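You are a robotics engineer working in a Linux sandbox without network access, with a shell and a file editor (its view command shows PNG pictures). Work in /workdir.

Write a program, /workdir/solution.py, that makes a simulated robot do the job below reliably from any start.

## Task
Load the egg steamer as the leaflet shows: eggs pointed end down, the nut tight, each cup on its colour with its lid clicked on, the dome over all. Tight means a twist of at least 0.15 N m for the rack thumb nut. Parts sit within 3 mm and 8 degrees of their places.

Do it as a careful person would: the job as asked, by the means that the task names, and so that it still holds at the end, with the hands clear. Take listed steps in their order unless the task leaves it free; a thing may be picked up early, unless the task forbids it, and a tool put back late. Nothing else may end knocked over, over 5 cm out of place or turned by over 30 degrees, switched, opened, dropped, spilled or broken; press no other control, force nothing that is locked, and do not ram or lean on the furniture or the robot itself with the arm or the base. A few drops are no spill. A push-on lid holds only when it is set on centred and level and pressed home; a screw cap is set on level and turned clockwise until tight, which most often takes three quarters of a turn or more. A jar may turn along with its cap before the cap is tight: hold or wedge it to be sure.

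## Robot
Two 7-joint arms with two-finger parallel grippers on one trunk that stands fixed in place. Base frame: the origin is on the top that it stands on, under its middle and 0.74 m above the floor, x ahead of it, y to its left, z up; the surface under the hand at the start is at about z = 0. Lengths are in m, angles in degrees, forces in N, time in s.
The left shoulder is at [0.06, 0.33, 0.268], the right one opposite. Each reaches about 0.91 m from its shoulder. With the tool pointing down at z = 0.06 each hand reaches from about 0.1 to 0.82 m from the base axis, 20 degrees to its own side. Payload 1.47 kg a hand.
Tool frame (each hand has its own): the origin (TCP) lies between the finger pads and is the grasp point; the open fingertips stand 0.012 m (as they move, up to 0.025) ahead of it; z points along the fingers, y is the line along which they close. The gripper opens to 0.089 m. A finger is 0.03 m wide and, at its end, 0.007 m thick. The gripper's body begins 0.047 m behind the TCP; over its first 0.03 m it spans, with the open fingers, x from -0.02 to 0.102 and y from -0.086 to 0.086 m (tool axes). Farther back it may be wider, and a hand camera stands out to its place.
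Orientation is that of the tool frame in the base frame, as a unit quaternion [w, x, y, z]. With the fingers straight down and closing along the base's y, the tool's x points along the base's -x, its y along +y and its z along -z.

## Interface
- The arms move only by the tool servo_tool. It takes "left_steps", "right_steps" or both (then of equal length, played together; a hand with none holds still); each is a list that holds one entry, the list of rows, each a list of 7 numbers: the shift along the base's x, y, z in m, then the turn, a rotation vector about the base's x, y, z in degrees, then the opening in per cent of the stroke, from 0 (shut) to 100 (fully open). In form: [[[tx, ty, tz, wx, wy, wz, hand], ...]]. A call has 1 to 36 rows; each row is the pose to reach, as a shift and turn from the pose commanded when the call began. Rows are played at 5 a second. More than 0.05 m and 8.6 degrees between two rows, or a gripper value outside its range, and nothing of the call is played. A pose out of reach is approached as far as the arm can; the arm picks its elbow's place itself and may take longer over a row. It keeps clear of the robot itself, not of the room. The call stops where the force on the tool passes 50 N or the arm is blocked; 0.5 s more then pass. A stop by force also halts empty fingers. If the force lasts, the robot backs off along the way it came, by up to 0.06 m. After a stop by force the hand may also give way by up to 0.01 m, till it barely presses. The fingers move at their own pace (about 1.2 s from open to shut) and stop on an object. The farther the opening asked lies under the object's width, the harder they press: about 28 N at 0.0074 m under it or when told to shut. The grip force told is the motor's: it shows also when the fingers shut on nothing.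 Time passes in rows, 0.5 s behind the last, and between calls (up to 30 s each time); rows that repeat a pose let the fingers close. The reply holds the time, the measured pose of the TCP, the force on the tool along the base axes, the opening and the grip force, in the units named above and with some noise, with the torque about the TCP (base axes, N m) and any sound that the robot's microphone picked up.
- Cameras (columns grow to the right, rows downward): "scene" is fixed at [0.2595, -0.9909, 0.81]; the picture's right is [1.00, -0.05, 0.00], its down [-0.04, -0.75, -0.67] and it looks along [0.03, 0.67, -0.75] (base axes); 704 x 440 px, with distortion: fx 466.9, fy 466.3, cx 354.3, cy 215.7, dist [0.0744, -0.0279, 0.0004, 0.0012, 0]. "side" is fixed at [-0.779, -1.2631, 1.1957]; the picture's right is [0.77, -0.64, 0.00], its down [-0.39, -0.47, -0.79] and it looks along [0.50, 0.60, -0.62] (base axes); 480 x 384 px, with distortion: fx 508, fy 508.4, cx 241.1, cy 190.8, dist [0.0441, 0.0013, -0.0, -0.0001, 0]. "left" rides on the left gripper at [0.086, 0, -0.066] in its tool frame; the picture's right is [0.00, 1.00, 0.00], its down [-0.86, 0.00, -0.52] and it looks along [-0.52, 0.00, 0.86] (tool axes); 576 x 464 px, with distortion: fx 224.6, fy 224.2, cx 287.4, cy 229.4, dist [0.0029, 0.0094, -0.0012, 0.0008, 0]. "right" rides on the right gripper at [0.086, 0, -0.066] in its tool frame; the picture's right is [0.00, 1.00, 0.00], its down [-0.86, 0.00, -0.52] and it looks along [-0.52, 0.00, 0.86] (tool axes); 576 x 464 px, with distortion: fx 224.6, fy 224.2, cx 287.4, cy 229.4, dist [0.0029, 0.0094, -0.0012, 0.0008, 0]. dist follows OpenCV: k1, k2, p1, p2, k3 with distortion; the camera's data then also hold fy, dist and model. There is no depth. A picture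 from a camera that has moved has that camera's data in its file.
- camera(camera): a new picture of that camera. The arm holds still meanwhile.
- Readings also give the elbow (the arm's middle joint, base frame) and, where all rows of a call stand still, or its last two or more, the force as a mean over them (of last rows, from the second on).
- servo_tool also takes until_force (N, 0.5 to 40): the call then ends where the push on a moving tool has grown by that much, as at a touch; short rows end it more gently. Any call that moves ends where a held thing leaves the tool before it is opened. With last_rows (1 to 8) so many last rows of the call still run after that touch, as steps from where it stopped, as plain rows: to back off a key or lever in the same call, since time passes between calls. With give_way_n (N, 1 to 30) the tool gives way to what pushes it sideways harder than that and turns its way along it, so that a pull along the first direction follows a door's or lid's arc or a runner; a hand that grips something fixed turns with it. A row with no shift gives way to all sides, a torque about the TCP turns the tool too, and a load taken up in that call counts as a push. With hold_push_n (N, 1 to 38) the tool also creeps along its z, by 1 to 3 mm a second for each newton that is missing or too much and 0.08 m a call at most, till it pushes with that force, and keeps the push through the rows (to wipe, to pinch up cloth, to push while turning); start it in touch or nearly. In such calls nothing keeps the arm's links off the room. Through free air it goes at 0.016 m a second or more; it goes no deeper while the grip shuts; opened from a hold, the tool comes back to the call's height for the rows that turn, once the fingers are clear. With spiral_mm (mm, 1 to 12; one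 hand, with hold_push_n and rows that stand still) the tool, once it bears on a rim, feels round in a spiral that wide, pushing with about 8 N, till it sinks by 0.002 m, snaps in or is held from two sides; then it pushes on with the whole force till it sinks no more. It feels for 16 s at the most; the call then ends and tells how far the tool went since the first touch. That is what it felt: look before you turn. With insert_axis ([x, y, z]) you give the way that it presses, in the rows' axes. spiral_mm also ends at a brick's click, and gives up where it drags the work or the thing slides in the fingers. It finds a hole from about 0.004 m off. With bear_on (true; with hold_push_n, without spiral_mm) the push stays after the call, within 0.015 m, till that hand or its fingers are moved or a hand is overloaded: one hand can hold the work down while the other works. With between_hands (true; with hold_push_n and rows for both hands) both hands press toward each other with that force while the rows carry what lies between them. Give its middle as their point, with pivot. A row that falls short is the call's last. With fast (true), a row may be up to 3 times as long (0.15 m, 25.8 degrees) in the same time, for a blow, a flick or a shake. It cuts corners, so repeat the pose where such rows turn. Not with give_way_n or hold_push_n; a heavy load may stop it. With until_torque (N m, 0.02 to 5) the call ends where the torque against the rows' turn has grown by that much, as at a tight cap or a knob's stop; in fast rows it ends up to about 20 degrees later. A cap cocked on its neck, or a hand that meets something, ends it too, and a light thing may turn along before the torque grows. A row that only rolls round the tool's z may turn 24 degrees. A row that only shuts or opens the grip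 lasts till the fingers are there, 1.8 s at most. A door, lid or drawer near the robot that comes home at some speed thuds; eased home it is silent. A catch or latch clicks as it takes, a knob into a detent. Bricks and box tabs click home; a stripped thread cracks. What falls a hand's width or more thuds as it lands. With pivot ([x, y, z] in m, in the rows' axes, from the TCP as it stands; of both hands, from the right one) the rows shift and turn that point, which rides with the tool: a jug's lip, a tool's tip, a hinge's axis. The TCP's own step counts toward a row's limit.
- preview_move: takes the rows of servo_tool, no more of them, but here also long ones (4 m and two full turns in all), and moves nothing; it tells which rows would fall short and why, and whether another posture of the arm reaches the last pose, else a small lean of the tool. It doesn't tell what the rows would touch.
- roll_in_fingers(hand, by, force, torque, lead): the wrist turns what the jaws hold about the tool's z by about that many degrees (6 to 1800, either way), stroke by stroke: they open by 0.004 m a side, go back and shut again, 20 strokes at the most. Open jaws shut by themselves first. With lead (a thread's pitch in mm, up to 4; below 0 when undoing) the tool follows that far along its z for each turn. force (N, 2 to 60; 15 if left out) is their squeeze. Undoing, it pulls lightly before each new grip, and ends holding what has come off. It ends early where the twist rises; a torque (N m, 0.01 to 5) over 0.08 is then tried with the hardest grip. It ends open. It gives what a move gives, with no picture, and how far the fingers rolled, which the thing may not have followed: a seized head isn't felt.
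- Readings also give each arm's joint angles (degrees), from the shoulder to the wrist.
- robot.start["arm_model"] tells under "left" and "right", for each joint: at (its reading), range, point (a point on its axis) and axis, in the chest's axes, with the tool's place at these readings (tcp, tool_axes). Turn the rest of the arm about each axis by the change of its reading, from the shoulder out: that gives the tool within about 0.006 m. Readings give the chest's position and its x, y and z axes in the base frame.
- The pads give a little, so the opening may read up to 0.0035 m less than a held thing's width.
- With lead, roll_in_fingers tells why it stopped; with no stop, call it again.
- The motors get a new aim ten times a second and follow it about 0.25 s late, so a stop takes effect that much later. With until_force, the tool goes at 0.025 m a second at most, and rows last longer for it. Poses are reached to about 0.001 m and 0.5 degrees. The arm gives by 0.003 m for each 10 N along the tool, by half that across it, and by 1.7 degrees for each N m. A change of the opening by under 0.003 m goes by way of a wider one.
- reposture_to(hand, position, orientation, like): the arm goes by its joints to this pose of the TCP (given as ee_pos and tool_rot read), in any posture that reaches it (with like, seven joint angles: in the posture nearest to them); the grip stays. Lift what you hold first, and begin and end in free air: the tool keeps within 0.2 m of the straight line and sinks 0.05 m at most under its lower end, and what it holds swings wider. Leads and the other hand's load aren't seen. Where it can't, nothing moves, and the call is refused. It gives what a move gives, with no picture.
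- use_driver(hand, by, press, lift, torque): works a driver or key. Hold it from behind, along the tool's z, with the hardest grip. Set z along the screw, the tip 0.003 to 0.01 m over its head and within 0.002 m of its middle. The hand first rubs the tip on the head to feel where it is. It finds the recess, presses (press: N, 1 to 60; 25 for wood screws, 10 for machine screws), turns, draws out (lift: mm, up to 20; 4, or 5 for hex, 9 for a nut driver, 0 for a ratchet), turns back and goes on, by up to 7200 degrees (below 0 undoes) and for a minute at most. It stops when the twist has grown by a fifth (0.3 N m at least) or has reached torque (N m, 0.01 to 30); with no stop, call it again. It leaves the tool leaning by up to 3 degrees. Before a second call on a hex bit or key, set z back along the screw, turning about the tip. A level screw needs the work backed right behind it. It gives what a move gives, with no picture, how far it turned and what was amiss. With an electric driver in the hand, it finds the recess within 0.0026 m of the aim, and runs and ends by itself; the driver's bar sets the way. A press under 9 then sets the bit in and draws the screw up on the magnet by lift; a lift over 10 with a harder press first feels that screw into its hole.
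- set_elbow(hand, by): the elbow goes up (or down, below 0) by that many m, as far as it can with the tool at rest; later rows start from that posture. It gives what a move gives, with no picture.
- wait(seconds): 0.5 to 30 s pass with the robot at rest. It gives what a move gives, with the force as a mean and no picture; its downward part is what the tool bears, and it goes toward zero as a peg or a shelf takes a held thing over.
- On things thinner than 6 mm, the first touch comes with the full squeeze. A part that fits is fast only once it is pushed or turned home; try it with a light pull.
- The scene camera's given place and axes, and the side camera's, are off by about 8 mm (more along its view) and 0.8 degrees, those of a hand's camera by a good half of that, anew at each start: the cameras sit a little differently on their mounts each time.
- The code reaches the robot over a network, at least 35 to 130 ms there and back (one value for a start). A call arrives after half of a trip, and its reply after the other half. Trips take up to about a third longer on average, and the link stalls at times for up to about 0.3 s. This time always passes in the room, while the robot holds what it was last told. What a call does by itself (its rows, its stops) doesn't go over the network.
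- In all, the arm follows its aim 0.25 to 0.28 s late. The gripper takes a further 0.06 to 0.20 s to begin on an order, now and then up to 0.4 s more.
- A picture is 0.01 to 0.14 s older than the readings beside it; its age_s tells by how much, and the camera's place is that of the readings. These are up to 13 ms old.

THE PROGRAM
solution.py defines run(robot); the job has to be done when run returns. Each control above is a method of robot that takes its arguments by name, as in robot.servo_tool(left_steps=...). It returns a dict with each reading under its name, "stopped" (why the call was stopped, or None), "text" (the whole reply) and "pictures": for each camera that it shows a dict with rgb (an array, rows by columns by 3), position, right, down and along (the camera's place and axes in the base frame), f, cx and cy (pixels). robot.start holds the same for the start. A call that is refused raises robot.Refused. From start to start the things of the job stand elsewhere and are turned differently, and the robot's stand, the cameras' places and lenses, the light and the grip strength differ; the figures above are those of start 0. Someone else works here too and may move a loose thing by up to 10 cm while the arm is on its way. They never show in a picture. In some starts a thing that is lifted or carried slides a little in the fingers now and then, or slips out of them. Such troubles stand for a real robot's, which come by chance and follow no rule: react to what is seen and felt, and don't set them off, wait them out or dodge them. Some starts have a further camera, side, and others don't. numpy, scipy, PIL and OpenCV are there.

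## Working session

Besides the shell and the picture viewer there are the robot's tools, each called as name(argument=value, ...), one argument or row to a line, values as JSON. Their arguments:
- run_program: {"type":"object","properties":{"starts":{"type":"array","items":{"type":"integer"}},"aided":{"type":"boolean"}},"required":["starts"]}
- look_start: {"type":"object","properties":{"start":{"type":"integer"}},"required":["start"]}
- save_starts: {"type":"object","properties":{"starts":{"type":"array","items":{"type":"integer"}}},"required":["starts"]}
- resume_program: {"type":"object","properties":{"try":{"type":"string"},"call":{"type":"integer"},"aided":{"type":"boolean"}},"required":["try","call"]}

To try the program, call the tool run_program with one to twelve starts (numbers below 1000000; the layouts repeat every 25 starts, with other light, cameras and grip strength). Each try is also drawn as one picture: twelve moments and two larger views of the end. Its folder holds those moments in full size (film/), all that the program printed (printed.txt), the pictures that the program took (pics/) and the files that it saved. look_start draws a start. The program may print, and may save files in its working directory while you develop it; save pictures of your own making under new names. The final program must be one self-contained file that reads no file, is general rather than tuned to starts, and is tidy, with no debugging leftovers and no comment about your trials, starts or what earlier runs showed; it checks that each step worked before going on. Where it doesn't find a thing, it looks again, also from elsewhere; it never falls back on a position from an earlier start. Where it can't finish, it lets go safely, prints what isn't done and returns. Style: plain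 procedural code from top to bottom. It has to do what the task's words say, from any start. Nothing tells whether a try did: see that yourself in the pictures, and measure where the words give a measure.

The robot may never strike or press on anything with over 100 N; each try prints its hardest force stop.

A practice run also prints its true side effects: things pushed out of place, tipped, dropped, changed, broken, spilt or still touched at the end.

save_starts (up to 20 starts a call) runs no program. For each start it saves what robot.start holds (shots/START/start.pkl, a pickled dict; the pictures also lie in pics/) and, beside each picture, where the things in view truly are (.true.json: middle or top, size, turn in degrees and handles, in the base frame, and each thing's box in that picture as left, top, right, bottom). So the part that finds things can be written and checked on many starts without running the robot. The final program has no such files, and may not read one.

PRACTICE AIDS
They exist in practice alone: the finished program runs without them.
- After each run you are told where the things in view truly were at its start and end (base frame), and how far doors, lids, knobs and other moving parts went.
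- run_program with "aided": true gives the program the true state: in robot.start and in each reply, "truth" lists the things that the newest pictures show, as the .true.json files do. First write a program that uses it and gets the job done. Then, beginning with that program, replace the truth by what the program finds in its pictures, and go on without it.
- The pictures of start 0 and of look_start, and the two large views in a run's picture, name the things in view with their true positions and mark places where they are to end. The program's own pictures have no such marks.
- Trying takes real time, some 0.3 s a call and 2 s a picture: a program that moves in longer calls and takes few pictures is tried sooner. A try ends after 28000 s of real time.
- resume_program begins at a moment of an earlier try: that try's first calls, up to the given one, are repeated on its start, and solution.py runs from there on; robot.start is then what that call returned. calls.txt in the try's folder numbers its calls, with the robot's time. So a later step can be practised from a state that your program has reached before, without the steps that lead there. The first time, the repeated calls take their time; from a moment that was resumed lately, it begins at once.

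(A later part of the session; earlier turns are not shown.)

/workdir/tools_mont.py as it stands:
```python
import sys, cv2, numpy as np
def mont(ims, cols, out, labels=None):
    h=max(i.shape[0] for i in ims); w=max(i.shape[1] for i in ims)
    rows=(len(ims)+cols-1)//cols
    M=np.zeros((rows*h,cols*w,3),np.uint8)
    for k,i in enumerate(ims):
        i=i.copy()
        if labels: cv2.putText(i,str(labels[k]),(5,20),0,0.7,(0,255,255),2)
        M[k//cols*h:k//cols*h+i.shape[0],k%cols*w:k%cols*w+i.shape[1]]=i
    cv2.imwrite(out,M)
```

```bash
cd /workdir && cat src/h_plan.py src/i_look.py
```

```text
# ---------------------------------------------------------------- planning

def grip(widths, squeeze, low, leans, depth):
    """How a part is gripped and set in.

    Widths are those across its sides, one for a round part. The fingers are asked to close by the
    squeeze beyond that, with their tips so low over its foot and the hand leaning within these
    limits. Depth is how far above its seat the part begins to meet it.
    """
    return SimpleNamespace(widths=widths, squeeze=squeeze, low=low, leans=leans, depth=depth)


# In the leaflet's order.
GRIPS = {
    "egg rack": grip((0.019, 0.026), 0.019, 0.0095, (-20, 20), 0.038),
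    "egg": grip((0.0424,), 0.0058, 0.0245, (-20, 20), 0.012),
    "post": grip((0.019, 0.0256), 0.019, 0.027, (-25, 30), 0.018),
    "cup rack": grip((0.019, 0.026), 0.019, 0.013, (-25, 20), 0.034),
    "nut": grip((0.0256,), 0.019, 0.003, (-25, 30), 0.008),
    "cup": grip((0.0455,), 0.0045, 0.011, (-20, 35), 0.007),
    "lid": grip((0.053,), 0.012, 0.002, (-15, 25), 0.007),
    "dome": grip((0.0316,), 0.019, 0.13, (-10, 10), 0.008),
}
# What carries each part, where on that its seats lie, and how high.
SEATS = {
    "egg rack": ("base", [0], 0.04), "egg": ("egg rack", EGG_SEATS, 0), "post": ("base", [0], 0.06),
    "cup rack": ("post", [0], 0.048), "nut": ("post", [0], 0.074), "cup": ("cup rack", CUP_SEATS, 0.0043),
    "lid": ("cup", [0], 0.0232), "dome": ("base", [0], 0.046),
}
SPARE = 0.008
# Where there is little room, these parts are gripped so far off their middles. They slide as the fingers close.
SLIDERS = ("nut", "cup", "lid")
OFFSETS = np.array([(0, 0, 0), (0.007, 0, 0), (0.007, 0.012, 0), (0.007, -0.012, 0)])


def in_steamer(*kinds):
    return [thing for thing in job.things if thing.seat and (thing.kind in kinds or not kinds)]


def free_seats(kind):
    """The empty places for this kind of part: what carries each, where on that it lies, and its colour."""
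    carrier, offsets, height = SEATS[kind]
    return [SimpleNamespace(carrier=thing, index=k, offset=offset + height * UP[:3],
                            colour=CUP_COLOURS[k] if kind == "cup" else None)
            for thing in in_steamer(carrier) for k, offset in enumerate(offsets)
            if not any(part.seat.carrier is thing and part.seat.index == k for part in in_steamer(kind))]


def table_seats(thing):
    """Seats on the roomiest spot of the table between the arms: upright, or still lying but with its top to an arm."""
    spots, solids = grid(np.arange(0.25, 0.41, 0.02), np.arange(-0.1, 0.21, 0.02), [0]), obstacles(thing)
    room = (flat_length(spots[:, None, :2] - solids[:, :2]) - solids[:, 2]).min(1) - SHAPES[thing.kind].radius
    spot, middle = spots[room.argmax()], middle_of(thing)
    places = [new_thing(thing.kind, spot)] if room.max() > 0.005 and thing.kind != "egg" else []
    for shoulder in SHOULDER.values() if room.max() > 0.005 and tilt_of(thing) > 45 else ():
        turn = bearing(shoulder - spot) - bearing(thing.axes[:, 2])
        places += moved([thing], (spot - middle) * [1, 1, 0], (0, 0, turn), middle)
    return [SimpleNamespace(carrier=None, place=place) for place in places]


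def seated(kind, seat):
    """A part as it should come to this seat."""
    if not seat.carrier:
        return seat.place
    return new_thing(kind, seat.carrier.at + seat.carrier.axes @ seat.offset, yaw_of(seat.carrier))


def on_seat(thing, seat):
    off = (thing.at - seat.carrier.at) @ seat.carrier.axes - seat.offset
    return flat_length(off) < 0.003 and -0.008 < off[2] < 0.002 and tilt_of(thing, seat.carrier.axes[:, 2]) < 5


def grip_poses(thing, width, turns, leans, offset=0):
    """Poses that hold the thing, with the hand turned and leaning so against the thing's own axes."""
    tip, sine, cosine = fingertip(width), np.sin(np.radians(leans)), np.cos(np.radians(leans))
    out, up = (tip - 0.014 * cosine) * sine, GRIPS[thing.kind].low + tip * cosine + 0.013 * np.abs(sine)
    at = thing.at + turned(np.stack([out, 0 * out, up], -1) + offset, turns) @ thing.axes.T
    axes = thing.axes @ tool_axes(np.stack([0 * up, 0 * up, 0 * up, turns, leans], -1))
    at[..., 2] = np.maximum(at[..., 2], 0.002 - tip * axes[..., 2, 2] + 0.013 * np.abs(axes[..., 2, 0]))
    return as_pose(at, axes)


def opening_for(width, offset):
    return width + SPARE + 2 * abs(offset[1])


def drawn_back(poses):
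    """Poses from which the camera sees what the fingers are about to grip."""
    back = 0.05 * tool_axes(poses)[..., 2]
    return poses + 0.025 * UP - np.concatenate([back, 0 * back[..., :2]], -1)


def held_over(poses, part):
    """Poses raised so far that a part, from its seat, hangs above all that is in the steamer."""
    top = solids_of(in_steamer())[:, 4].max()
    return poses + UP * max(0.05, top + 0.02 - part.at[2])


def grip_costs(thing, width, options, offset, taking):
    """For each hand: what it costs to take the thing from where it is, or to leave it there, in each of these ways.

    The fingers can only close level, so a tilted thing has to be gripped across its tilt.
    """
    poses, points = grip_poses(thing, width, *options.T, offset), hand_points(opening_for(width, offset))
    solids = obstacles(None if "rack" in thing.kind else thing)
    solids = solids[flat_length(solids[:, :2] - thing.at[:2]) > 0.01]
    raised = [poses + 0.025 * UP, drawn_back(poses)] if taking else [held_over(poses, thing)]
    askew = np.degrees(np.abs(toward(options[:, 0] + 90) @ thing.axes[2]))
    awkward = (askew / 4)**2 + (poses[:, 4] / 35)**2 + 2 * BARRED * ((askew > 7) | (poses[:, 4] < -66) | (poses[:, 4] > 51))
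    costs = {hand: awkward + np.max([strain_cost(hand, each) for each in [poses] + raised], axis=0) for hand in HANDS}
    usable = np.minimum(*costs.values()) < BARRED
    room = squeeze_cost(clearance(points, poses[usable], solids)[0], 0.006)
    room += squeeze_cost(clearance(points, raised[-1][usable], solids)[0], 0.012)
    for hand, cost in costs.items():
        cost[usable] += room
        for plan in job.failed:
            unlike = wrap(options - [plan.take if taking else plan.leave, plan.lean]) / [30, 15]
            cost += (plan.hand == hand) * np.exp(-(unlike**2).sum(1))
    return costs


def plans_for(thing, seat):
    """For each hand and each kind of hold: the best way to take this thing and to set it on this seat."""
    way, tilt, plans = GRIPS[thing.kind], 5 * round(tilt_of(thing) / 5), []
    leans = np.arange(way.leans[0] - tilt, way.leans[1] + tilt + 1, 5)
    for offset in OFFSETS if thing.kind in SLIDERS else OFFSETS[:1]:
        for side, width in enumerate(way.widths):
            turns = 90 * side + np.arange(0, 360, 180 if SHAPES[thing.kind].period else 6)
            takes = grip_costs(thing, width, grid(turns, leans), offset, True)
            leaves = grip_costs(seated(thing.kind, seat), width, grid(turns, leans), offset * [1, 0, 0], False)
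            for hand in HANDS:
                take, leave = (costs[hand].reshape(len(turns), len(leans)) for costs in (takes, leaves))
                totals = take.min(0) + leave.min(0) + 0.3 * (hand != job.hand) + 0.2 * side + 60 * np.abs(offset).sum()
                k = totals.argmin()
                plans.append(SimpleNamespace(
                    cost=totals[k], thing=thing, seat=seat, hand=hand, width=width, offset=offset, lean=leans[k],
                    take=turns[take[:, k].argmin()], leave=turns[leave[:, k].argmin()]))
        if min(plan.cost for plan in plans) < 2:
            break
    return plans


def best_plan(kind):
    """Which part of this kind goes to which seat next, by which hand, and how the hand is turned at both ends.

    A part that lies askew in the steamer comes first. Cups go in by opposite pairs, which keeps
    their rack level, and the seats near a shoulder are filled while there is still room round them.
    A part that no single hold brings to its seat is first set down on the table.
    """
    things = [thing for thing in job.things if thing.kind == kind and not thing.seat]
    things = [thing for thing in things if overlaps(thing, [job.base])] or things
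    begun = [thing.colour for thing in in_steamer(kind)]
    seats = sorted(free_seats(kind), key=lambda seat: (
        seat.colour not in begun, min(flat_length(seated(kind, seat).at - at) for at in SHOULDER.values())))
    choices = [(seat, [thing for thing in things if thing.colour == seat.colour]) for seat in seats]
    for seat, fitting in choices + [(seat, [thing]) for thing in things for seat in table_seats(thing)]:
        plans = [plan for thing in fitting for plan in plans_for(thing, seat)]
        if any(plan.cost < BARRED for plan in plans):
            return min(plans, key=lambda plan: plan.cost)
    raise Trouble("no hand can both take it and set it in")


# ----------------------------------------------------------------- looking

def look(hand):
    picture = job.robot.camera(camera=hand)["pictures"][hand]
    if hand not in job.balance:
        job.balance[hand] = 120 / np.median(picture["rgb"][:260].reshape(-1, 3), axis=0)
    return make_view(hand, picture, job.reading[hand + "_opening"])


def from_side(target, yaw, out, height, turns=0.0, leans=0.0):
    """Poses with the camera so far out from a spot and so high over it, and the hand turned and leaning so."""
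    poses = np.stack(np.broadcast_arrays(*target + toward(yaw) * out + height * UP[:3], yaw + turns, leans), -1)
    poses[..., :3] -= tool_axes(poses) @ CAMERA_AT
    return poses


def look_at(target, yaw, out, height):
    """A list with a picture of a spot from this side, or an empty one if no hand gets there."""
    turns, leans = grid([0, -15, 15, -30, 30], [-20, -10, 0, 10, 20]).T
    poses = from_side(target, yaw, out, height, turns, leans)
    askew = (turns / 40)**2 + ((np.degrees(np.arctan2(out, height)) - leans - 30) / 20)**2
    costs = np.array([hazard(hand, poses, hand_points(STROKE), obstacles()) + askew + 0.3 * (hand != job.hand)
                      for hand in HANDS])
    if costs.min() > 4:
        return []
    side, best = np.unravel_index(costs.argmin(), costs.shape)
    take_turn(HANDS[side], STROKE)
    travel(job.hand, poses[best])
    return [look(job.hand)]


def survey(twist):
    """Pictures of the whole table from above, with the wrists turned so far."""
    views = []
    for hand, stations in (("right", ((0.33, -10), (0.33, 25), (0.33, -45), (0.33, -80))),
                           ("left", ((0.33, -60), (0.45, -75), (0.33, -25), (0.33, 10)))):
        take_turn(hand, STROKE)
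        for radius, heading in stations:
            travel(hand, from_polar(hand, [radius, heading, 0.3, twist, -10]))
            views.append(look(hand))
    return views


def adopt(thing, guess):
    """Take a fitted place for the thing's own, and keep the hands off the room behind it."""
    thing.at, thing.axes, thing.lost = guess.at, guess.axes, False
    if thing.kind in ("base", "egg rack", "cup rack"):
        job.far_edge = max(job.far_edge, float(thing.at[0] + SHAPES[thing.kind].radius + 0.035))


def measure_cameras():
    """Survey the table and measure both hand cameras' mounts on the egg rack. Returns the pictures taken."""
    rack = next(thing for thing in job.things if thing.kind == "egg rack")
    for twist in (0, 70, -70):
        rack.lost = True
        views = survey(twist)
        for guess in find("egg rack", views, [])[:1]:
            adopt(rack, guess)
            for hand, sign in (("left", 1), ("right", -1)):
                take_turn(hand, STROKE)
                heading = bearing(rack.at - SHOULDER[hand])
                for turn, out, height, lean in ((125, 0.11, 0.19, 0), (45, 0.04, 0.235, -20),
                                                (-45, 0.11, 0.19, 0), (-125, 0.11, 0.19, 0)):
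                    travel(hand, from_side(rack.at, heading + sign * turn, out, height, leans=lean))
                    views.append(look(hand))
            job.calibrated = all(calibrate(hand, rack, [view for view in views if view.hand == hand]) for hand in HANDS)
            if job.calibrated:
                settle_hub(rack, views)
                return views
    raise Trouble("the egg rack is not seen well enough to measure the cameras on it")


def move_steamer(shift, turn=0.0):
    stack = in_steamer()
    for thing, guess in zip(stack, moved(stack, shift, (0, 0, turn), job.base.at)):
        adopt(thing, guess)


def relocate(thing, guess):
    """Take a found place for the thing's own. The base takes its load along, and its panel has to be read anew."""
    if thing is job.base:
        move_steamer((guess.at - thing.at) * [1, 1, 0])
        job.panel_read = False
    else:
        adopt(thing, guess)


def restock(views):
    """Seek the lost things on the table in these pictures."""
    for kind in COUNTS:
        lost = [thing for thing in job.things if thing.kind == kind and thing.lost]
        for thing, guess in zip(lost, find(kind, views, known()) if lost else ()):
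            relocate(thing, guess)
            if kind == "egg rack":
                settle_hub(thing, views)
            if kind == "cup rack":
                settle_rings(thing, views)
            if kind == "cup":
                thing.colour = cup_colour(thing, views)
                thing.lost = thing.colour is None


def look_round(spot, height):
    """Pictures of a spot from up to three sides."""
    views, heading = [], bearing(spot - SHOULDER[job.hand])
    for turn in (0, 100, -100, 50, -50, 180):
        if len(views) < 3:
            views += look_at(spot, heading + turn, 0.12, height)
    return views


def study(thing, spot):
    """Look round a spot and find how the thing stands or lies there or near by. A faint find gets a second look."""
    thing.lost = True
    for _ in range(2):
        views, spots = look_round(spot, 0.19 + SHAPES[thing.kind].radius), [spot]
        if not views:
            return
        for kind in [thing.kind] + lying_forms(thing):
            spots += list(likely_spots(kind, views, known(), spot)[:3])
        if thing is not job.base and overlaps(thing, [job.base]):
            spots += [seated(thing.kind, seat).at for seat in free_seats(thing.kind)]
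        guess, match = find_askew(thing, views, spots)
        if match < 0.3 or flat_length(guess.at - spot) < 0.05 or match > 0.7 and tilt_of(guess) < 45:
            break
        spot = guess.at
    if match > 0.45:
        relocate(thing, guess)


def find_lost(views=()):
    """Find what is lost: in these pictures, else round where it was last seen, else in new surveys."""
    views = list(views)
    if views:
        restock(views)
    strays = [thing for thing in job.things if thing.lost and thing.at.any()]
    for thing in strays:
        study(thing, thing.at)
    for twist in (70, -70, 0):
        if len(known()) < len(job.things):
            views = views[-16:] + survey(twist)
            for thing in strays:
                for kind in lying_forms(thing) if thing.lost else ():
                    for spot in likely_spots(kind, views, known())[:1]:
                        study(thing, spot)
            restock(views)
    if len(known()) < len(job.things):
        job.vain_searches += 1
        raise Trouble("not found: " + ", ".join(thing.kind for thing in job.things if thing.lost))


def read_panel():
    """Learn how the base is turned, and with it its oblong spigot, from where its panel lies."""
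    for yaw in (160, 180, 205, 135, 230, 90, 270, 45, 315, 0):
        for view in look_at(job.base.at, yaw, 0.21, 0.23):
            track_steamer(view)
            panel = panel_bearing(job.base, view)
            if panel is not None:
                move_steamer(0, panel + 90)
                job.panel_read = True
                return
    raise Trouble("the base's panel is not seen")


def confirm(thing, view, least_match):
    """Check that a thing is still near its place. Returns it as the picture shows it."""
    guess, match, _ = sighting(thing, view)
    if match < least_match:
        thing.lost = True
        raise Trouble("it is not where it was seen last")
    return guess


def check_neighbours(thing, view):
    """Check that the loose things round this one are still in their places, as far as the picture shows them."""
    for other in known(thing):
        if not other.seat and flat_length(other.at - thing.at) < 0.22:
            _, match, share = sighting(other, view)
            if share > 0.7 and match < 0.2:
                other.lost = True
                raise Trouble(f"the {other.kind} beside it has moved")


def rocked(tier, angle):
    """The upper tier, upright on the base's spigot and then rocked so far about the long side of its post."""
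    (post,) = [thing for thing in tier if thing.kind == "post"]
    upright = new_thing("post", job.base.at + SEATS["post"][2] * UP[:3], yaw_of(post))
    rock = Rotation.from_rotvec(angle * upright.axes[:, 0], degrees=True)
    turn = rock * Rotation.from_matrix(upright.axes @ post.axes.T)
    return moved(tier, upright.at - post.at, turn.as_rotvec(degrees=True), post.at)


def track_steamer(view):
    """Check that the steamer is still in its place, and see how its upper tier leans, which sits with some play."""
    tier = in_steamer("post", "cup rack", "nut", "cup", "lid") if in_steamer("cup rack") else []
    lower = in_steamer("base", "egg rack", "egg") if tier else in_steamer()
    loose = [thing for thing in known() if not thing.seat and thing.kind != "dome"]
    spread = 0.0015 if tier else 0.003
    freedom = slack(spread, spread, yaw=2 * (len(lower) > 1))
    fitted, match, share = fit(lower, [view], freedom, loose + tier)
    if match < 0.35 and not tier:
        shift = search([job.base], [view], 0.012, known(job.base))[0].at - job.base.at
        fitted, match, share = best_fit([lower, moved(lower, shift)], [view], freedom, loose)
    for thing, guess in zip(lower, fitted) if match > 0.45 else ():
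        adopt(thing, guess)
    if tier:
        options, spigot = [rocked(tier, angle) for angle in (0, -3, 3)], job.base.at + SEATS["post"][2] * UP[:3]
        freedom = slack(0.002, 0.002, 0.0005, 4, 2, 3, yaw_of(job.base))
        fitted, tier_match, _ = best_fit(options, [view], freedom, loose, spigot, wide=True)
        for thing, guess in zip(tier, fitted) if tier_match > 0.35 else ():
            adopt(thing, guess)
        match = max(match, tier_match)
    if match < 0.12 and share > 0.25:
        job.base.lost = True
        raise Trouble("the steamer is not where it was seen last")
```

```bash
cd /workdir && cat src/j_work.py src/z_dev.py src/z_inject.py; cat ed.py t_lying.py ctx.sh
```

```text
# ---------------------------------------------------------------- handling

def pick_up(plan):
    """Look at the thing from near by, lower the fingers round it, grip it and lift it a little."""
    hand, thing = plan.hand, plan.thing
    take_turn(hand, opening_for(plan.width, plan.offset))
    travel(hand, drawn_back(grip_poses(thing, plan.width, plan.take, plan.lean, plan.offset)))
    view = look(hand)
    adopt(thing, confirm(thing, view, 0.35))
    check_neighbours(thing, view)
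    if thing.kind == "cup" and cup_colour(thing, [view]) not in (None, thing.colour):
        thing.colour = cup_colour(thing, [view])
        raise Trouble("it is of the other colour")
    pose = grip_poses(thing, plan.width, plan.take, plan.lean, plan.offset)
    if feel_to(hand, pose + 0.025 * UP) or feel_to(hand, pose):
        thing.lost = True
        raise Trouble("the fingers met something on their way down")
    home_in(hand, pose)
    if flat_length(confirm(thing, look(hand), 0.25).at - thing.at) > 0.003:
        thing.lost = True
        raise Trouble("it has shifted")
    asked = plan.width - GRIPS[thing.kind].squeeze
    set_fingers(hand, asked)
    width = job.reading[hand + "_opening"]
    if not max(plan.width - 0.004, asked + 0.0008) < width < plan.width + 0.003:
        set_fingers(hand, opening_for(plan.width, plan.offset))
        thing.lost = True
        raise Trouble("the fingers did not close on it")
    job.load = SimpleNamespace(hand=hand, thing=thing, width=plan.width, least_width=(width + asked) / 2,
                               taken=pose_of(hand))
    note_grasp(squared_up(thing, plan))
    feel_to(hand, job.load.taken + 0.025 * UP, force=20)


def squared_up(thing, plan):
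    """The thing as the closing fingers leave it: midway between them and square to them."""
    at, axes = tool_frame(plan.hand)
    across = axes[:, 1]
    turn = np.degrees(np.cross(thing.axes @ toward(plan.take - 90), across))
    (thing,) = moved([thing], 0, turn, at)
    return moved([thing], across * (across @ (at - thing.at)))[0]


def note_grasp(guess):
    """Keep where the held thing is, in the frame of the tool."""
    at, axes = tool_frame(job.load.hand)
    underside = np.concatenate([dots(SHAPES[guess.kind].radius * k / 3, 0, 8 * k) for k in (1, 2, 3)])
    job.load.at, job.load.axes = (guess.at - at) @ axes, axes.T @ guess.axes
    job.load.points = job.load.at + underside @ job.load.axes.T


def follow_load():
    at, axes = tool_frame(job.load.hand)
    job.load.thing.at, job.load.thing.axes = at + axes @ job.load.at, axes @ job.load.axes


def seating_pose(part, pose):
    """The pose near this one that puts the held thing where the part should stand, level and turned like it."""
    pose, up = pose.copy(), job.load.axes[:, 2]
    if tilt_of(part) < 45:
        pose[4] = np.degrees(np.arctan2(-up[0], -up[2]))
        if SHAPES[part.kind].period:
            pose[3] += wrap(yaw_of(part) - bearing(tool_axes(pose) @ job.load.axes[:, 0]), 180)
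    pose[:3] = part.at - tool_axes(pose) @ job.load.at
    return pose


def insert(hand, kind, goal):
    """Lower the held part until it is felt to rest. Returns whether it has come down to its seat."""
    mouth, home = goal + UP * (GRIPS[kind].depth + 0.005), goal[2] + min(0.006, 0.4 * GRIPS[kind].depth)
    if not feel_to(hand, mouth):
        home_in(hand, mouth)
    if kind == "lid":
        feel_to(hand, goal - 0.008 * UP, 14, step=0.0015)
        return "snap" in job.heard or pose_of(hand)[2] < home
    for force in (3, 5) if kind == "egg" else (4, 9, 9, 9):
        height = pose_of(hand)[2]
        touched = feel_to(hand, goal - 0.01 * UP, force, step=0.0015)
        if touched and pose_of(hand)[2] < home:
            return True
        if force > 4 and pose_of(hand)[2] > height - 0.0006:
            break
    if touched and kind not in ("egg", "cup"):
        play(hand, np.tile(pose_of(hand), (3, 1)), hold_push_n=8, spiral_mm=4, insert_axis=[0, 0, -1])
    return touched and pose_of(hand)[2] < home


def release():
    """Open the fingers. Returns the thing that they held."""
    follow_load()
    load, job.load = job.load, None
    set_fingers(load.hand, load.width + SPARE)
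    return load.thing


def set_down(plan):
    """Carry the held thing over its seat, see how both lie, set it in and let go."""
    hand, thing, carrier = plan.hand, plan.thing, plan.seat.carrier
    for _ in range(3):
        part = seated(thing.kind, plan.seat)
        over = held_over(seating_pose(part, grip_poses(part, plan.width, plan.leave, plan.lean)), part)
        travel(hand, over)
        view = look(hand)
        follow_load()
        guess, match = fit_held(thing, view)
        if match > 0.35:
            note_grasp(guess)
            follow_load()
        if carrier:
            track_steamer(view)
        if carrier and carrier.kind == "cup":
            (guess,), match, _ = fit([carrier], [view], level_slack("cup", 0.001), known(carrier))
            adopt(carrier, guess if match > 0.45 else carrier)
        job.heard = ""
        goal = seating_pose(seated(thing.kind, plan.seat), over)
        if insert(hand, thing.kind, goal):
            release()
        feel_to(hand, np.r_[goal[:2], over[2], goal[3:]], force=20)
        if not job.load:
            return
    job.panel_read = False
    raise Trouble("it does not go into its seat")


def check_seated(thing, seat):
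    """See that the thing stands on its seat. Where one picture leaves a doubt, study it from several sides."""
    view = look(job.hand)
    take_seat(thing, seat, (0, 0))
    try:
        if thing.kind != "dome":
            track_steamer(view)
    finally:
        thing.seat = None
    tilt = 20 if thing.kind == "egg" else 3
    freedom = slack(0.0015, 0.0015, 0.001, tilt, tilt, 3 if SHAPES[thing.kind].period else 0)
    (guess,), match, _ = fit([thing], [view], freedom, known(thing), middle_of(thing), wide=True)
    adopt(thing, guess)
    if match < 0.5 or not on_seat(thing, seat):
        study(thing, thing.at)
    if thing.lost or not on_seat(thing, seat):
        raise Trouble("it is not seen on its seat")
    turn = wrap(yaw_of(thing) - yaw_of(seat.carrier), 180) if SHAPES[thing.kind].period else 0
    take_seat(thing, seat, ((thing.at - seat.carrier.at) @ seat.carrier.axes - seat.offset)[:2], turn)


def take_seat(thing, seat, off, turn=0.0):
    """Count the thing as part of the steamer, so far off the middle of its seat and turned so on it."""
    thing.at = seat.carrier.at + seat.carrier.axes @ (seat.offset + [*off, 0])
    thing.axes, thing.seat = seat.carrier.axes @ turned(np.eye(3), turn).T, seat


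def upright_over(thing, height, opening, twists):
    """Bring a hand, pointing straight down, over a thing in the steamer. Returns its pose with the TCP so high on it."""
    options = []
    for hand in HANDS:
        poses = np.array([[*thing.at + height * UP[:3], bearing(thing.at - SHOULDER[hand]) + twist, 0] for twist in twists])
        costs = np.maximum(strain_cost(hand, poses), strain_cost(hand, poses + 0.05 * UP)) + 0.3 * (hand != job.hand)
        options.append((costs.min(), hand, poses[costs.argmin()]))
    _, hand, pose = min(options)
    take_turn(hand, opening)
    travel(hand, pose + 0.05 * UP)
    track_steamer(look(hand))
    return np.r_[thing.at + height * UP[:3], pose[3:]]


def click_lid(lid):
    """Press on the middle of a lid with the shut fingertips. If it does not click, it has to be set on anew."""
    pose = upright_over(lid, 0.0103 + fingertip(0), 0, (0, 45, -45))
    feel_to(job.hand, pose + 0.014 * UP)
    feel_to(job.hand, pose - 0.01 * UP, force=20, step=0.001)
    feel_to(job.hand, pose + 0.05 * UP, force=20)
    if "snap" not in job.heard:
        lid.seat, lid.lost = None, True
        raise Trouble("it does not click on")


def tighten_nut(nut):
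    """Screw the nut down until the wrist feels more than the twist that counts as tight."""
    (rack,), (width,) = in_steamer("cup rack"), GRIPS["nut"].widths
    pose = upright_over(nut, 0.004 + fingertip(width), width + SPARE, (0,))
    hand = job.hand
    if feel_to(hand, pose):
        raise Trouble("the fingers met something on their way down")
    home_in(hand, pose)
    for _ in range(6):
        stopped = command("roll_in_fingers", hand=hand, by=1080, force=15, torque=0.25, lead=1)
        if stopped:
            break
    set_fingers(hand, width + SPARE)
    feel_to(hand, np.r_[pose_of(hand)[:2], pose[2] + 0.05, pose_of(hand)[3:]], force=20)
    view = look(hand)
    track_steamer(view)
    start = search([nut], [view], 0.008, ways=nut.axes[None, :, 2])
    (guess,), match, _ = fit(start, [view], slack(0.0005, 0.0005, 0.003), known(nut))
    adopt(nut, guess)
    if match < 0.35:
        study(nut, nut.at)
    if nut.lost or not on_seat(nut, nut.seat):
        nut.seat = None
        raise Trouble("the nut has come off its post")
    if "torque asked" not in stopped and not any(float(twist) > 0.18 for twist in re.findall(r"([\d.]+) N m", stopped)):
        raise Trouble(stopped or "the nut turns without coming tight")
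    if nut.at[2] > rack.at[2] + 0.023:
        raise Trouble("the nut is stuck before it is down on the rack")


def put_back():
    """Bring a held thing back over the place that it was taken from."""
    if job.load:
        travel(job.hand, job.load.taken + 0.025 * UP)


def let_go():
    """Lower a held thing straight down until it rests and release it. Lift the hand clear."""
    hand = job.hand
    if job.load:
        feel_to(hand, pose_of(hand) - UP * (pose_of(hand)[2] - job.load.taken[2] + 0.01), force=4, step=0.002)
        release().lost = True
    if pose_of(hand)[2] < 0.25:
        feel_to(hand, pose_of(hand) + 0.025 * UP, force=20)


def install(kind):
    """Bring one more part of this kind to its seat. Returns that part."""
    plan = best_plan(kind)
    job.failed.append(plan)
    pick_up(plan)
    set_down(plan)
    if not plan.seat.carrier:
        raise Trouble("it has to be gripped anew")
    if kind == "lid":
        take_seat(plan.thing, plan.seat, (0, 0))
    else:
        check_seated(plan.thing, plan.seat)
    return plan.thing


# ----------------------------------------------------------------- the job

def begin(robot):
    job.robot, job.reading, job.heard = robot, robot.start, ""
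    job.hand, job.load, job.failed, job.vain_searches = "right", None, [], 0
    job.opening = {hand: STROKE for hand in HANDS}
    job.mount, job.balance = {hand: np.zeros(6) for hand in HANDS}, {}
    job.calibrated = job.panel_read = False
    job.tray, job.far_edge = np.empty((0, 5)), 0.4
    job.things = [new_thing(kind, np.zeros(3)) for kind, count in COUNTS.items() for _ in range(count)]
    for thing in job.things:
        thing.lost = True
    job.base = next(thing for thing in job.things if thing.kind == "base")
    job.base.seat = "table"


def steps_left():
    return [kind for kind in GRIPS for thing in job.things if thing.kind == kind and not thing.done]


def do_step(kind):
    """Set in and fasten one part, once the places of all things are known."""
    find_lost(() if job.calibrated else measure_cameras())
    if not len(job.tray):
        job.tray = np.array([[*egg.at[:2], 0.036, 0, 0.021] for egg in job.things if egg.kind == "egg"])
    if not job.panel_read:
        read_panel()
    thing = next((thing for thing in in_steamer(kind) if not thing.done), None) or install(kind)
    if kind == "nut":
        tighten_nut(thing)
    if kind == "lid" and "snap" not in job.heard:
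        click_lid(thing)
    thing.done, job.failed = True, []


def attempt(label, action, *arguments):
    """Do something and tell whether it went well."""
    try:
        action(*arguments)
    except (Trouble, job.robot.Refused) as trouble:
        print(f"{label}: {trouble}")
        return False
    return True


def run(robot):
    begin(robot)
    troubles = 0
    while steps_left() and troubles < 7 and job.vain_searches < 2:
        kind = steps_left()[0]
        if attempt(kind, do_step, kind):
            troubles = 0
        else:
            troubles += 1
            attempt("putting back", put_back)
            attempt("letting go", let_go)
    for hand in HANDS:
        attempt("parking", park, hand)
    print("Not done: " + ", ".join(steps_left()) if steps_left() else "The steamer is loaded.")


# ---- dev logging
import pickle, time, traceback, copy
def log(*a):
    with open('log.txt', 'a') as f: print(f"{job.reading['clock']:.0f}", *a, file=f)
def mm(v): return np.round(np.asarray(v) * 1000, 1).tolist()
NAMES={'egg steamer base':'base','egg rack':'egg rack','tier post':'post','cup rack':'cup rack','rack thumb nut':'nut','steamer dome':'dome','brown egg':'egg'}
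def kind_of(n): return NAMES.get(n) or ('lid' if 'lid' in n else 'cup' if 'cup' in n else None)
def terr(t):
    C = [(np.r_[x['centre'][:2], x['foot_top_z'][0] - (0.0033 if t.kind == 'egg' else 0)], x) for x in job.truth or [] if kind_of(x['name']) == t.kind]
    if not C: return ''
    at, x = min(C, key=lambda c: np.linalg.norm(c[0] - t.at))
    return f"terr{mm(t.at - at)} tilt{x['tilt']}" + (f" yaw{wrap(yaw_of(t) - x['yaw'], SHAPES[t.kind].period or 180):.1f}" if SHAPES[t.kind].period or t.kind == 'base' else '')
job.n = 0; job.truth = None; job.calls = 0
def look(hand):
    import inspect
    r = job.robot.camera(camera=hand); picture = r["pictures"][hand]; job.truth = r.get('truth'); job.calls += 1
    if hand not in job.balance:
        job.balance[hand] = 120 / np.median(picture["rgb"][:260].reshape(-1, 3), axis=0)
    who = inspect.stack()[1].function
    state = copy.deepcopy({k: v for k, v in vars(job).items() if k not in ('robot', 'reading')})
    state['reading'] = {k: v for k, v in job.reading.items() if k not in ('pictures', 'truth')}
    pic = dict(picture); pic['rgb'] = cv2.imencode('.png', picture['rgb'], [cv2.IMWRITE_PNG_COMPRESSION, 1])[1]
    pickle.dump((hand, pic, state), open(f'v{job.n:03d}_{who}.pkl', 'wb')); log('look', job.n, who, hand, 'call', job.calls); job.n += 1
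    return make_view(hand, picture, job.reading[hand + "_opening"])
def spy(name, fn):
    orig = globals()[name]
    def wrapped(*a, **k):
        try: r = orig(*a, **k)
        except Exception as e:
            if not getattr(e, 'told', 0): log('!!', name, type(e).__name__, e); e.told = 1
            raise
        fn(r, *a, **k); return r
    globals()[name] = wrapped
def _cmd(r, name, **k):
    job.calls += 1
    R = job.reading; h = k.get('hand') or ('left' if 'left_steps' in k else 'right')
    extra = [l[:130] for l in R['text'].split('\n') if ('reach' in l or not l.startswith(('left', 'right', 'chest', 'clock', 'head'))) and 'as much as was asked' not in l and not l.startswith('stops so far')]
    if name == 'set_elbow': log('   elbow', h, job.was, R[h + '_elbow'], R[h + '_joint angles']); return
    job.was = R[h + '_elbow'], R[h + '_joint angles']
    if extra or r or name != 'servo_tool': log('  ', name, h, R[h + '_ee_pos'], R[h + '_ft_force'], 'TOUCH' if 'as much as' in r else '', extra)
spy('command', _cmd)
spy('best_plan', lambda p, kind, *a: log('PLAN', kind, p.hand, 'lean', p.lean, 'w', p.width, 'off', mm(p.offset[:2]), 'take', p.take, 'leave', p.leave, f'cost {p.cost:.1f}', mm(p.thing.at), 'call', job.calls))
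spy('sighting', lambda r, t, v: log('   sight', t.kind, f'm{r[1]:.2f} s{r[2]:.2f}', 'd', mm(r[0].at - t.at), terr(r[0])) if (r[2] > .7 and r[1] < .35) or flat_length(t.at - v.tcp) < .045 else None)
spy('fit_held', lambda r, t, v: log('   held', t.kind, f'm{r[1]:.2f}', 'd', mm(r[0].at - t.at), f'tilt{np.degrees(np.arccos(min(1,r[0].axes[2,2]))):.1f}', terr(r[0])))
spy('calibrate', lambda r, h, l, v: log('calib', h, r, mm(job.mount[h])))
spy('restock', lambda r, *a: log('restock', [t.kind for t in job.things if t.lost]))
spy('find_askew', lambda r, t, v, s: log('askew', t.kind, len(v), len(s), f'm{r[1]:.2f} tilt{tilt_of(r[0]):.0f}', mm(r[0].at), terr(r[0])))
spy('on_seat', lambda r, t, s: log('   on_seat', t.kind, r, mm((t.at - s.carrier.at) @ s.carrier.axes - s.offset), f'tilt{tilt_of(t, s.carrier.axes[:, 2]):.1f}', terr(t)))
spy('read_panel', lambda r: log('panel', yaw_of(job.base), terr(job.base)))
spy('insert', lambda r, h, k, g: log('   insert', k, r, mm(pose_of(h)[:3] - g[:3]), job.heard))
spy('set_fingers', lambda r, h, o: log('   fingers', o, job.reading[h + '_opening'], job.reading[h + '_gripper_force']))
for _n in ('travel', 'play', 'pick_up', 'set_down', 'tighten_nut', 'click_lid', 'find_lost', 'measure_cameras', 'put_back', 'let_go', 'check_seated', 'do_step'): spy(_n, lambda *a, **k: None)
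_fit = fit
def fit(things, views, *a, **k):
    import sys
    r = _fit(things, views, *a, **k)
    if sys._getframe(1).f_code.co_name == 'track_steamer': log('   track', len(things), f'm{r[1]:.2f} s{r[2]:.2f}', mm(r[0][0].at - things[0].at), f'y{wrap(yaw_of(r[0][0]) - yaw_of(things[0])):.1f}', terr(r[0][0]))
    if sys._getframe(1).f_code.co_name in ('tighten_nut','check_seated','set_down'): log('   fit', things[0].kind, f'm{r[1]:.2f} s{r[2]:.2f}', mm(r[0][0].at), terr(r[0][0]))
    return r
_best_fit = best_fit
def best_fit(options, *a, **k):
    import sys
    r = _best_fit(options, *a, **k)
    if sys._getframe(1).f_code.co_name == 'track_steamer':
        rack = next((t for t in r[0] if t.kind == 'cup rack'), None)
        if rack: log('   tier', len(r[0]), f'm{r[1]:.2f} s{r[2]:.2f} tilt{tilt_of(rack):.1f}', terr(rack))
        else: log('   track', len(r[0]), f'm{r[1]:.2f} s{r[2]:.2f}', mm(r[0][0].at - options[0][0].at), terr(r[0][0]))
    return r
_run = run
def run(robot):
    try: _run(robot)
    except Exception: log(traceback.format_exc()); print(traceback.format_exc()[-600:])
    log('end')

# ---- dev: injected drops
_pick = pick_up
job.dropped = {}
def pick_up(plan):
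    _pick(plan)
    kind, hand = plan.thing.kind, plan.hand
    if not hasattr(job, 'rng'): job.rng = np.random.default_rng(int(abs(job.base.at[0]) * 1e7))
    n = job.dropped[kind] = job.dropped.get(kind, 0) + 1
    if n not in DROPS.get(kind, ()): return
    h = job.rng.uniform(*HEIGHTS)
    P = pose_of(hand) + UP * h
    if TILTED:
        Q = P + np.c_[job.rng.normal(0, .025, (300, 2)), np.zeros(300), job.rng.uniform(-180, 180, 300), np.full(300, -62 - P[4])]
        c = hazard(hand, Q, np.r_[hand_points(plan.width + .01), job.load.points], obstacles(plan.thing))
        ok = np.flatnonzero(c < max(1.6, c.min() + .3))
        if c.min() < 6: travel(hand, Q[ok[0]])
    else:
        play(hand, slowed(hand, P[None]))
    log('INJECT', kind, f'h{h:.3f}')
    thing = release(); thing.at, thing.lost = thing.at * [1, 1, 0], True
    raise Trouble(f"injected drop {h + 0.025:.2f}")
_left = steps_left
def steps_left():
    return [k for k in _left() if k not in SKIP]
_plan = best_plan
def best_plan(kind):
    was = GRIPS[kind].leans
    if TILTED and kind in ('cup', 'nut') and job.dropped.get(kind, 0) + 1 in DROPS.get(kind, ()):
        GRIPS[kind].leans = (25, 30)
        try: return _plan(kind)
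        except Trouble: pass
        finally: GRIPS[kind].leans = was
    return _plan(kind)
def sub(f,a,b):
    f='/workdir/src/'+f+'.py'; s=open(f).read(); assert s.count(a)==1,(f,s.count(a),a); open(f,'w').write(s.replace(a,b))
def redef(f,name,new):
    import re
    f='/workdir/src/'+f+'.py'; s=open(f).read(); i=s.index(f'def {name}(')
    m=re.search(r'\n\n\n|\Z',s[i:]); open(f,'w').write(s[:i]+new.strip('\n')+s[i+m.start():])
from dv import *
import sys
def case(d,ns,kind,spot=None):
    V=[L(d,n) for n in ns]
    V=[L(d,n,False) for n in ns]
    t=min([t for t in job.things if t.kind==kind],key=lambda t:(not t.lost,flat_length(t.at-V[0].tcp)))
    t.lost=True
    t0=time.time(); spot=t.at if spot is None else np.array(spot)
    spots=[spot]
    for k in [kind]+lying_forms(t): spots+=list(likely_spots(k,V,known(),spot)[:3])
    g,m=find_askew(t,V,spots)
    at,x=truth_of(g)
    print(d,ns[0],kind,len(spots),f'm{m:.2f} tilt{tilt_of(g):.0f} dir{bearing(g.axes[:,2]):.0f}','mid',mm(middle_of(g)),'true',x and (mm(x['centre']),x['tilt'],x['yaw']),f'{time.time()-t0:.0f}s',flush=True)
    ims=[draw(v,[g],box=150,pad=10,others=known(t)) for v in V]
    return ims
if __name__=='__main__':
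    ims=[]
    for d,n,k in (('027_start67',106,'nut'),('027_start67',119,'nut'),('027_start67',124,'nut'),('027_start67',128,'nut'),('027_start67',140,'nut'),('027_start53',109,'cup'),('027_start53',136,'cup'),('027_start53',96,'cup'),('027_start53',85,'nut')):
        ims+=case(d,range(n,n+3),k)
    mont(ims,9,'tmp/m.png')
#!/bin/bash
# ctx.sh run pattern before after max
grep -v '  elbow' runs/$1/log.txt | grep -m ${5:-1} -B${3:-6} -A${4:-2} -- "$2" | cut -c1-${W:-210}
```

```bash
cd /workdir && cat dv.py; ls runs | tail -20; grep -n "askew\|INJECT\|PLAN\|on_seat\|sight" runs/032_start60/log.txt | cut -c1-170 | tail -60
```

```text
import pickle, glob, os, time
for f in 'a_head b_parts c_vision d_find e_room f_move h_plan i_look j_work'.split(): exec(open(f'/workdir/src/{f}.py').read())
from tools_mont import mont
np.set_printoptions(precision=4,suppress=True,linewidth=170)
NAMES={'egg steamer base':'base','egg rack':'egg rack','tier post':'post','cup rack':'cup rack','rack thumb nut':'nut','steamer dome':'dome','brown egg':'egg'}
def kind_of(n): return NAMES.get(n) or ('lid' if 'lid' in n else 'cup' if 'cup' in n else None)
def mm(v): return np.round(np.asarray(v) * 1000, 1).tolist()
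def truth_of(t):
    C = [(np.r_[x['centre'][:2], x['foot_top_z'][0] - (0.0033 if t.kind == 'egg' else 0)], x) for x in job.truth or [] if kind_of(x['name']) == t.kind]
    return min(C, key=lambda c: np.linalg.norm(c[0] - t.at)) if C else (None,None)
def L(d,n,state=True):
    f=n if isinstance(n,str) else glob.glob(f'/workdir/runs/{d}/v{n:03d}_*.pkl')[0]
    hand,pic,st=pickle.load(open(f,'rb')); pic['rgb']=cv2.imdecode(pic['rgb'],1)
    if state:
        vars(job).update(st)
        if int(f.split('runs/')[1][:3])<=20: job.mount={h:np.r_[m[:3],np.degrees(m[3:])] for h,m in job.mount.items()}
    v=make_view(hand,pic,st['reading'][hand+'_opening']); v.name=os.path.basename(f)[:-4]; return v
def bgr(v): return np.ascontiguousarray(v.lens['rgb'][...,::-1])
def draw(v,things,zoom=3,others=(),reach=1.5,gamma=.8,box=None,pad=8):
    Ls=[outline(v,t,[o for o in list(things)+list(others) if o is not t]) for t in things]
    uv=np.concatenate([pixels(v,t.at+b@t.axes.T) for t in things for b,*_ in SHAPES[t.kind].edges])
    lo=np.clip(uv.min(0)-pad,0,[560,450]).astype(int); hi=np.clip(uv.max(0)+pad,lo+8,[576,464]).astype(int)
    if box: zoom=min(box/(hi-lo))
    im=(255*(v.lens['rgb'][lo[1]:hi[1],lo[0]:hi[0],::-1]/255.)**gamma).astype(np.uint8)
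    im=cv2.resize(im,None,fx=zoom,fy=zoom,interpolation=cv2.INTER_CUBIC)
    for l in Ls:
        g,f=edge_gaps(v,l,reach)
        for q,ok in zip(pixels(v,l.points),f&(np.abs(g)<.8)): cv2.circle(im,tuple(np.round(((q-lo+.5)*zoom-.5)*16).astype(int)),16,(255,255,0) if ok else (255,0,255),-1,cv2.LINE_AA,4)
    return im
028_start112
028_start114
028_start116
028_start117
028_start118
028_start119
028_start120
028_start121
029_start108
029_start112
030_start60
030_start62
030_start64
030_start66
031_start60
031_start62
031_start64
032_start60
032_start66
032_start71
146:711    on_seat nut True [0.1, 0.1, -6.7] tilt0.0 terr[-0.8, 0.6, -0.5] tilt0
147:711 PLAN cup right lean 25 w 0.0455 off [0.0, 0.0] take 258 leave 102 cost 1.3 [340.9, -415.5, 0.0] call 228
150:737    sight cup m0.85 s1.00 d [-0.4, -0.2, 0.0] terr[0.5, 0.3, 0.0] tilt0
152:744    sight cup m0.83 s0.90 d [0.1, 0.9, 0.0] terr[0.5, 1.2, 0.0] tilt0
155:772 INJECT cup h0.007
163:805 askew cup 3 4 m0.55 tilt5 [320.6, -470.9, -2.3] terr[0.6, 0.1, -2.3] tilt180
167:836 askew cup 3 4 m0.55 tilt5 [320.8, -471.2, -2.6] terr[0.8, -0.2, -2.6] tilt180
168:836 PLAN cup right lean 20 w 0.0455 off [0.0, 0.0] take 354 leave 168 cost 1.0 [197.6, -351.9, 0.0] call 277
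170:848    sight cup m0.71 s1.00 d [0.2, -0.3, 0.0] terr[0.8, -0.2, 0.0] tilt0
172:854    sight cup m0.89 s0.90 d [-0.6, 0.2, 0.0] terr[0.2, 0.0, 0.0] tilt0
185:882    on_seat cup True [-0.0, -0.0, -0.1] tilt0.5 terr[0.7, 0.5, -0.3] tilt0
186:882    on_seat cup True [-0.0, -0.0, -0.1] tilt0.5 terr[0.7, 0.5, -0.3] tilt0
187:882 PLAN cup right lean 15 w 0.0455 off [0.0, 0.0] take 162 leave 96 cost 2.0 [320.8, -471.2, -2.6] call 297
189:892    sight cup m0.46 s0.78 d [0.1, 0.7, 0.0] terr[0.9, 0.5, -2.6] tilt180
190:892    sight lid m0.05 s0.72 d [-0.4, -0.1, 0.0] 
195:920 askew lid 3 4 m0.92 tilt0 [326.7, -521.3, 0.0] 
196:920 PLAN cup right lean -20 w 0.0455 off [0.0, 0.0] take 114 leave 174 cost 1.6 [320.9, -470.5, -2.6] call 315
198:923    sight cup m0.36 s0.99 d [0.6, -0.9, 0.0] terr[1.5, -0.5, -2.6] tilt180
200:929    sight cup m0.36 s0.87 d [0.3, 0.8, 0.0] terr[1.8, 0.3, -2.6] tilt180
216:981 askew cup 3 10 m0.52 tilt4 [391.9, -124.2, 109.0] terr[0.9, -0.2, -3.0] tilt180
217:981    on_seat cup True [-0.3, 0.8, -3.6] tilt4.3 terr[0.9, -0.2, -3.0] tilt180
218:981 PLAN cup right lean 25 w 0.0455 off [0.0, 0.0] take 54 leave 42 cost 1.1 [171.0, -239.3, 0.0] call 339
220:996    sight cup m0.73 s1.00 d [-0.3, 0.1, 0.0] terr[0.7, 0.8, 0.0] tilt0
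222:1002    sight cup m0.95 s0.91 d [-0.5, -0.7, 0.0] terr[0.1, 0.1, 0.0] tilt0
226:1027 INJECT cup h0.006
237:1093 askew cup 3 6 m0.50 tilt7 [174.1, -203.2, -1.0] terr[3.1, -0.2, -1.0] tilt180
243:1136 askew cup 3 7 m0.39 tilt0 [169.9, -201.9, 0.0] terr[-1.1, 1.1, 0.0] tilt180
264:1242 askew cup 3 7 m0.56 tilt5 [172.2, -203.0, -3.0] terr[1.2, 0.0, -3.0] tilt180
266:1242 PLAN cup right lean -15 w 0.0455 off [0.0, 0.0] take 264 leave 192 cost 0.6 [344.7, -318.1, 0.0] call 441
269:1268    sight cup m0.63 s1.00 d [-0.7, 0.2, 0.0] terr[0.0, 0.1, 0.0] tilt0
271:1273    sight cup m0.87 s0.90 d [-0.2, 0.3, 0.0] terr[-0.1, 0.4, 0.0] tilt0
285:1306    on_seat cup True [-0.6, 0.0, -0.1] tilt0.7 terr[0.6, -0.4, -0.1] tilt0
286:1306    on_seat cup True [-0.6, 0.0, -0.1] tilt0.7 terr[0.6, -0.4, -0.1] tilt0
287:1306 PLAN cup right lean -20 w 0.0455 off [0.0, 0.0] take 354 leave 42 cost 1.2 [172.2, -203.0, -3.0] call 464
290:1312    sight cup m0.30 s1.00 d [-0.3, -0.1, 0.0] terr[1.0, -0.1, -3.0] tilt180
297:1349 askew cup 3 7 m0.54 tilt6 [172.3, -202.1, -3.0] terr[1.3, 0.9, -3.0] tilt180
298:1349 PLAN cup right lean 20 w 0.0455 off [0.0, 0.0] take 240 leave 78 cost 1.3 [172.3, -202.1, -3.0] call 484
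300:1366    sight cup m0.49 s1.00 d [0.2, -0.1, 0.0] terr[1.5, 0.8, -3.0] tilt180
302:1371    sight cup m0.33 s0.89 d [-0.0, -0.4, 0.0] terr[1.5, 0.4, -3.0] tilt180
318:1416 askew cup 3 8 m0.43 tilt7 [395.8, -191.6, 114.7] terr[-3.2, 0.4, 3.7] tilt175
323:1439 askew cup 3 8 m0.45 tilt8 [395.2, -194.1, 114.2] terr[-3.8, -2.1, 3.2] tilt175
324:1439 PLAN cup right lean -5 w 0.0455 off [0.0, 0.0] take 318 leave 192 cost 0.5 [395.2, -194.1, 114.2] call 517
326:1448    sight cup m0.55 s0.81 d [-0.1, -0.1, 0.0] terr[-3.9, -2.2, 3.2] tilt175
328:1456    sight cup m0.38 s0.70 d [-0.9, -0.8, 0.0] terr[-4.7, -3.0, 3.2] tilt175
344:1499 askew cup 3 8 m0.45 tilt12 [396.7, -185.6, 115.2] terr[-2.3, 5.4, 4.2] tilt171
345:1499    on_seat cup False [-5.8, -1.9, 2.6] tilt12.2 terr[-2.3, 5.4, 4.2] tilt171
347:1499 PLAN cup right lean 5 w 0.0455 off [0.0, 0.0] take 174 leave 12 cost 0.1 [396.7, -185.6, 115.2] call 543
349:1512    sight cup m0.46 s0.95 d [0.7, 0.3, 0.0] terr[-1.6, 5.7, 4.2] tilt171
351:1518    sight cup m0.45 s0.82 d [0.5, 0.8, 0.0] terr[-1.1, 6.5, 4.2] tilt171
368:1567 askew cup 3 8 m0.44 tilt12 [400.6, -183.9, 115.8] terr[0.6, 6.1, 4.8] tilt171
373:1593 askew cup 3 8 m0.43 tilt12 [399.0, -184.6, 114.2] terr[-1.0, 5.4, 3.2] tilt171
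395:1713 askew cup 3 6 m0.41 tilt10 [393.4, -187.4, 115.0] terr[-6.6, 2.6, 4.0] tilt171
404:1783 askew cup 3 8 m0.43 tilt11 [397.5, -184.9, 114.6] terr[-2.5, 5.1, 3.6] tilt171
428:1921 askew cup 3 7 m0.35 tilt8 [399.6, -186.0, 114.2] terr[-0.4, 4.0, 3.2] tilt171
437:1991 askew cup 3 8 m0.48 tilt10 [398.8, -186.4, 112.8] terr[-1.2, 3.6, 1.8] tilt171
439:1991 PLAN cup left lean -15 w 0.0455 off [0.0, 0.0] take 0 leave 48 cost 0.3 [398.8, -186.4, 112.8] call 732
444:2027    sight cup m0.48 s0.85 d [-0.4, 0.2, 0.0] terr[-1.6, 3.9, 1.8] tilt171
446:2032    sight cup m0.30 s0.70 d [0.2, 0.5, 0.0] terr[-1.4, 4.4, 1.8] tilt171
459:2056    on_seat cup True [-0.8, -0.9, 0.4] tilt1.8 terr[-1.4, 1.1, 1.4] tilt180
460:2056    on_seat cup True [-0.8, -0.9, 0.4] tilt1.8 terr[-1.4, 1.1, 1.4] tilt180
```

```bash
cd /workdir && export OMP_NUM_THREADS=1; sed -n 155,167p runs/032_start60/log.txt | cut -c1-150; grep -n "askew\|INJECT\|look.*look_at" runs/032_start71/log.txt | cut -c1-150 | head -40; ls runs/032_start60 | head -5
```

```text
772 INJECT cup h0.007
773    fingers 0.0535 0.0538 0.1
773 !! do_step Trouble injected drop 0.03
783    elbow right ([0.0703, -0.213, 0.542], [-74.9, -28.0, 51.9, 133.7, 20.0, 75.8, -19.4]) [0.0437, -0.2643, 0.5589] [-54.4, -20.1, 34.7, 134.3, 10.
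784 look 47 look_at right call 254
792 look 48 look_at right call 258
804    elbow right ([0.0336, -0.134, 0.49], [-71.8, -48.6, 41.4, 150.2, 31.0, 73.2, 49.7]) [-0.0533, -0.2632, 0.5337] [-27.9, -35.9, 4.6, 152.1, 3.0, 
805 look 49 look_at right call 264
805 askew cup 3 4 m0.55 tilt5 [320.6, -470.9, -2.3] terr[0.6, 0.1, -2.3] tilt180
816 look 50 look_at right call 268
824 look 51 look_at right call 272
836 look 52 look_at right call 277
836 askew cup 3 4 m0.55 tilt5 [320.8, -471.2, -2.6] terr[0.8, -0.2, -2.6] tilt180
28:190 look 16 look_at right call 73
55:280 INJECT post h0.010
60:311 look 23 look_at left call 122
61:318 look 24 look_at left call 124
62:321 look 25 look_at left call 126
63:321 askew post 3 7 m0.71 tilt90 [190.1, 293.5, 10.2] terr[-39.9, 5.5, 10.2] tilt90 yaw-0.5
118:482 INJECT nut h0.001
121:493 look 39 look_at left call 206
123:500 look 40 look_at left call 209
124:509 look 41 look_at left call 212
125:509 askew nut 3 3 m0.83 tilt0 [300.6, 115.3, 0.0] terr[0.6, -0.7, 0.0] tilt180
159:639 look 47 look_at left call 257
160:644 look 48 look_at left call 259
161:654 look 49 look_at left call 262
162:654 askew nut 3 3 m0.85 tilt0 [300.5, 114.0, 0.0] terr[0.5, -1.0, 0.0] tilt180
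165:682 look 50 look_at right call 271
202:818 look 56 look_at right call 316
204:824 look 57 look_at right call 319
205:834 look 58 look_at right call 322
206:834 askew nut 3 3 m0.79 tilt0 [301.2, 114.7, 0.0] terr[0.2, -0.3, 0.0] tilt180
207:845 look 59 look_at right call 327
244:977 look 65 look_at right call 372
245:982 look 66 look_at right call 374
246:992 look 67 look_at right call 377
247:992 askew nut 3 3 m0.80 tilt0 [300.5, 112.0, 0.0] terr[0.5, -1.0, 0.0] tilt180
249:1004 look 68 look_at right call 383
286:1144 look 74 look_at right call 431
288:1150 look 75 look_at right call 434
289:1160 look 76 look_at right call 437
290:1160 askew nut 3 3 m0.80 tilt0 [300.8, 113.2, 0.0] terr[-0.2, -0.8, 0.0] tilt180
291:1171 look 77 look_at right call 442
328:1308 look 83 look_at right call 490
329:1313 look 84 look_at right call 492
330:1323 look 85 look_at right call 495
331:1323 askew nut 3 3 m0.79 tilt0 [301.2, 112.4, 0.0] terr[0.2, -0.6, 0.0] tilt180
332:1334 look 86 look_at right call 500
calls.txt
film
film.png
log.txt
pics
```

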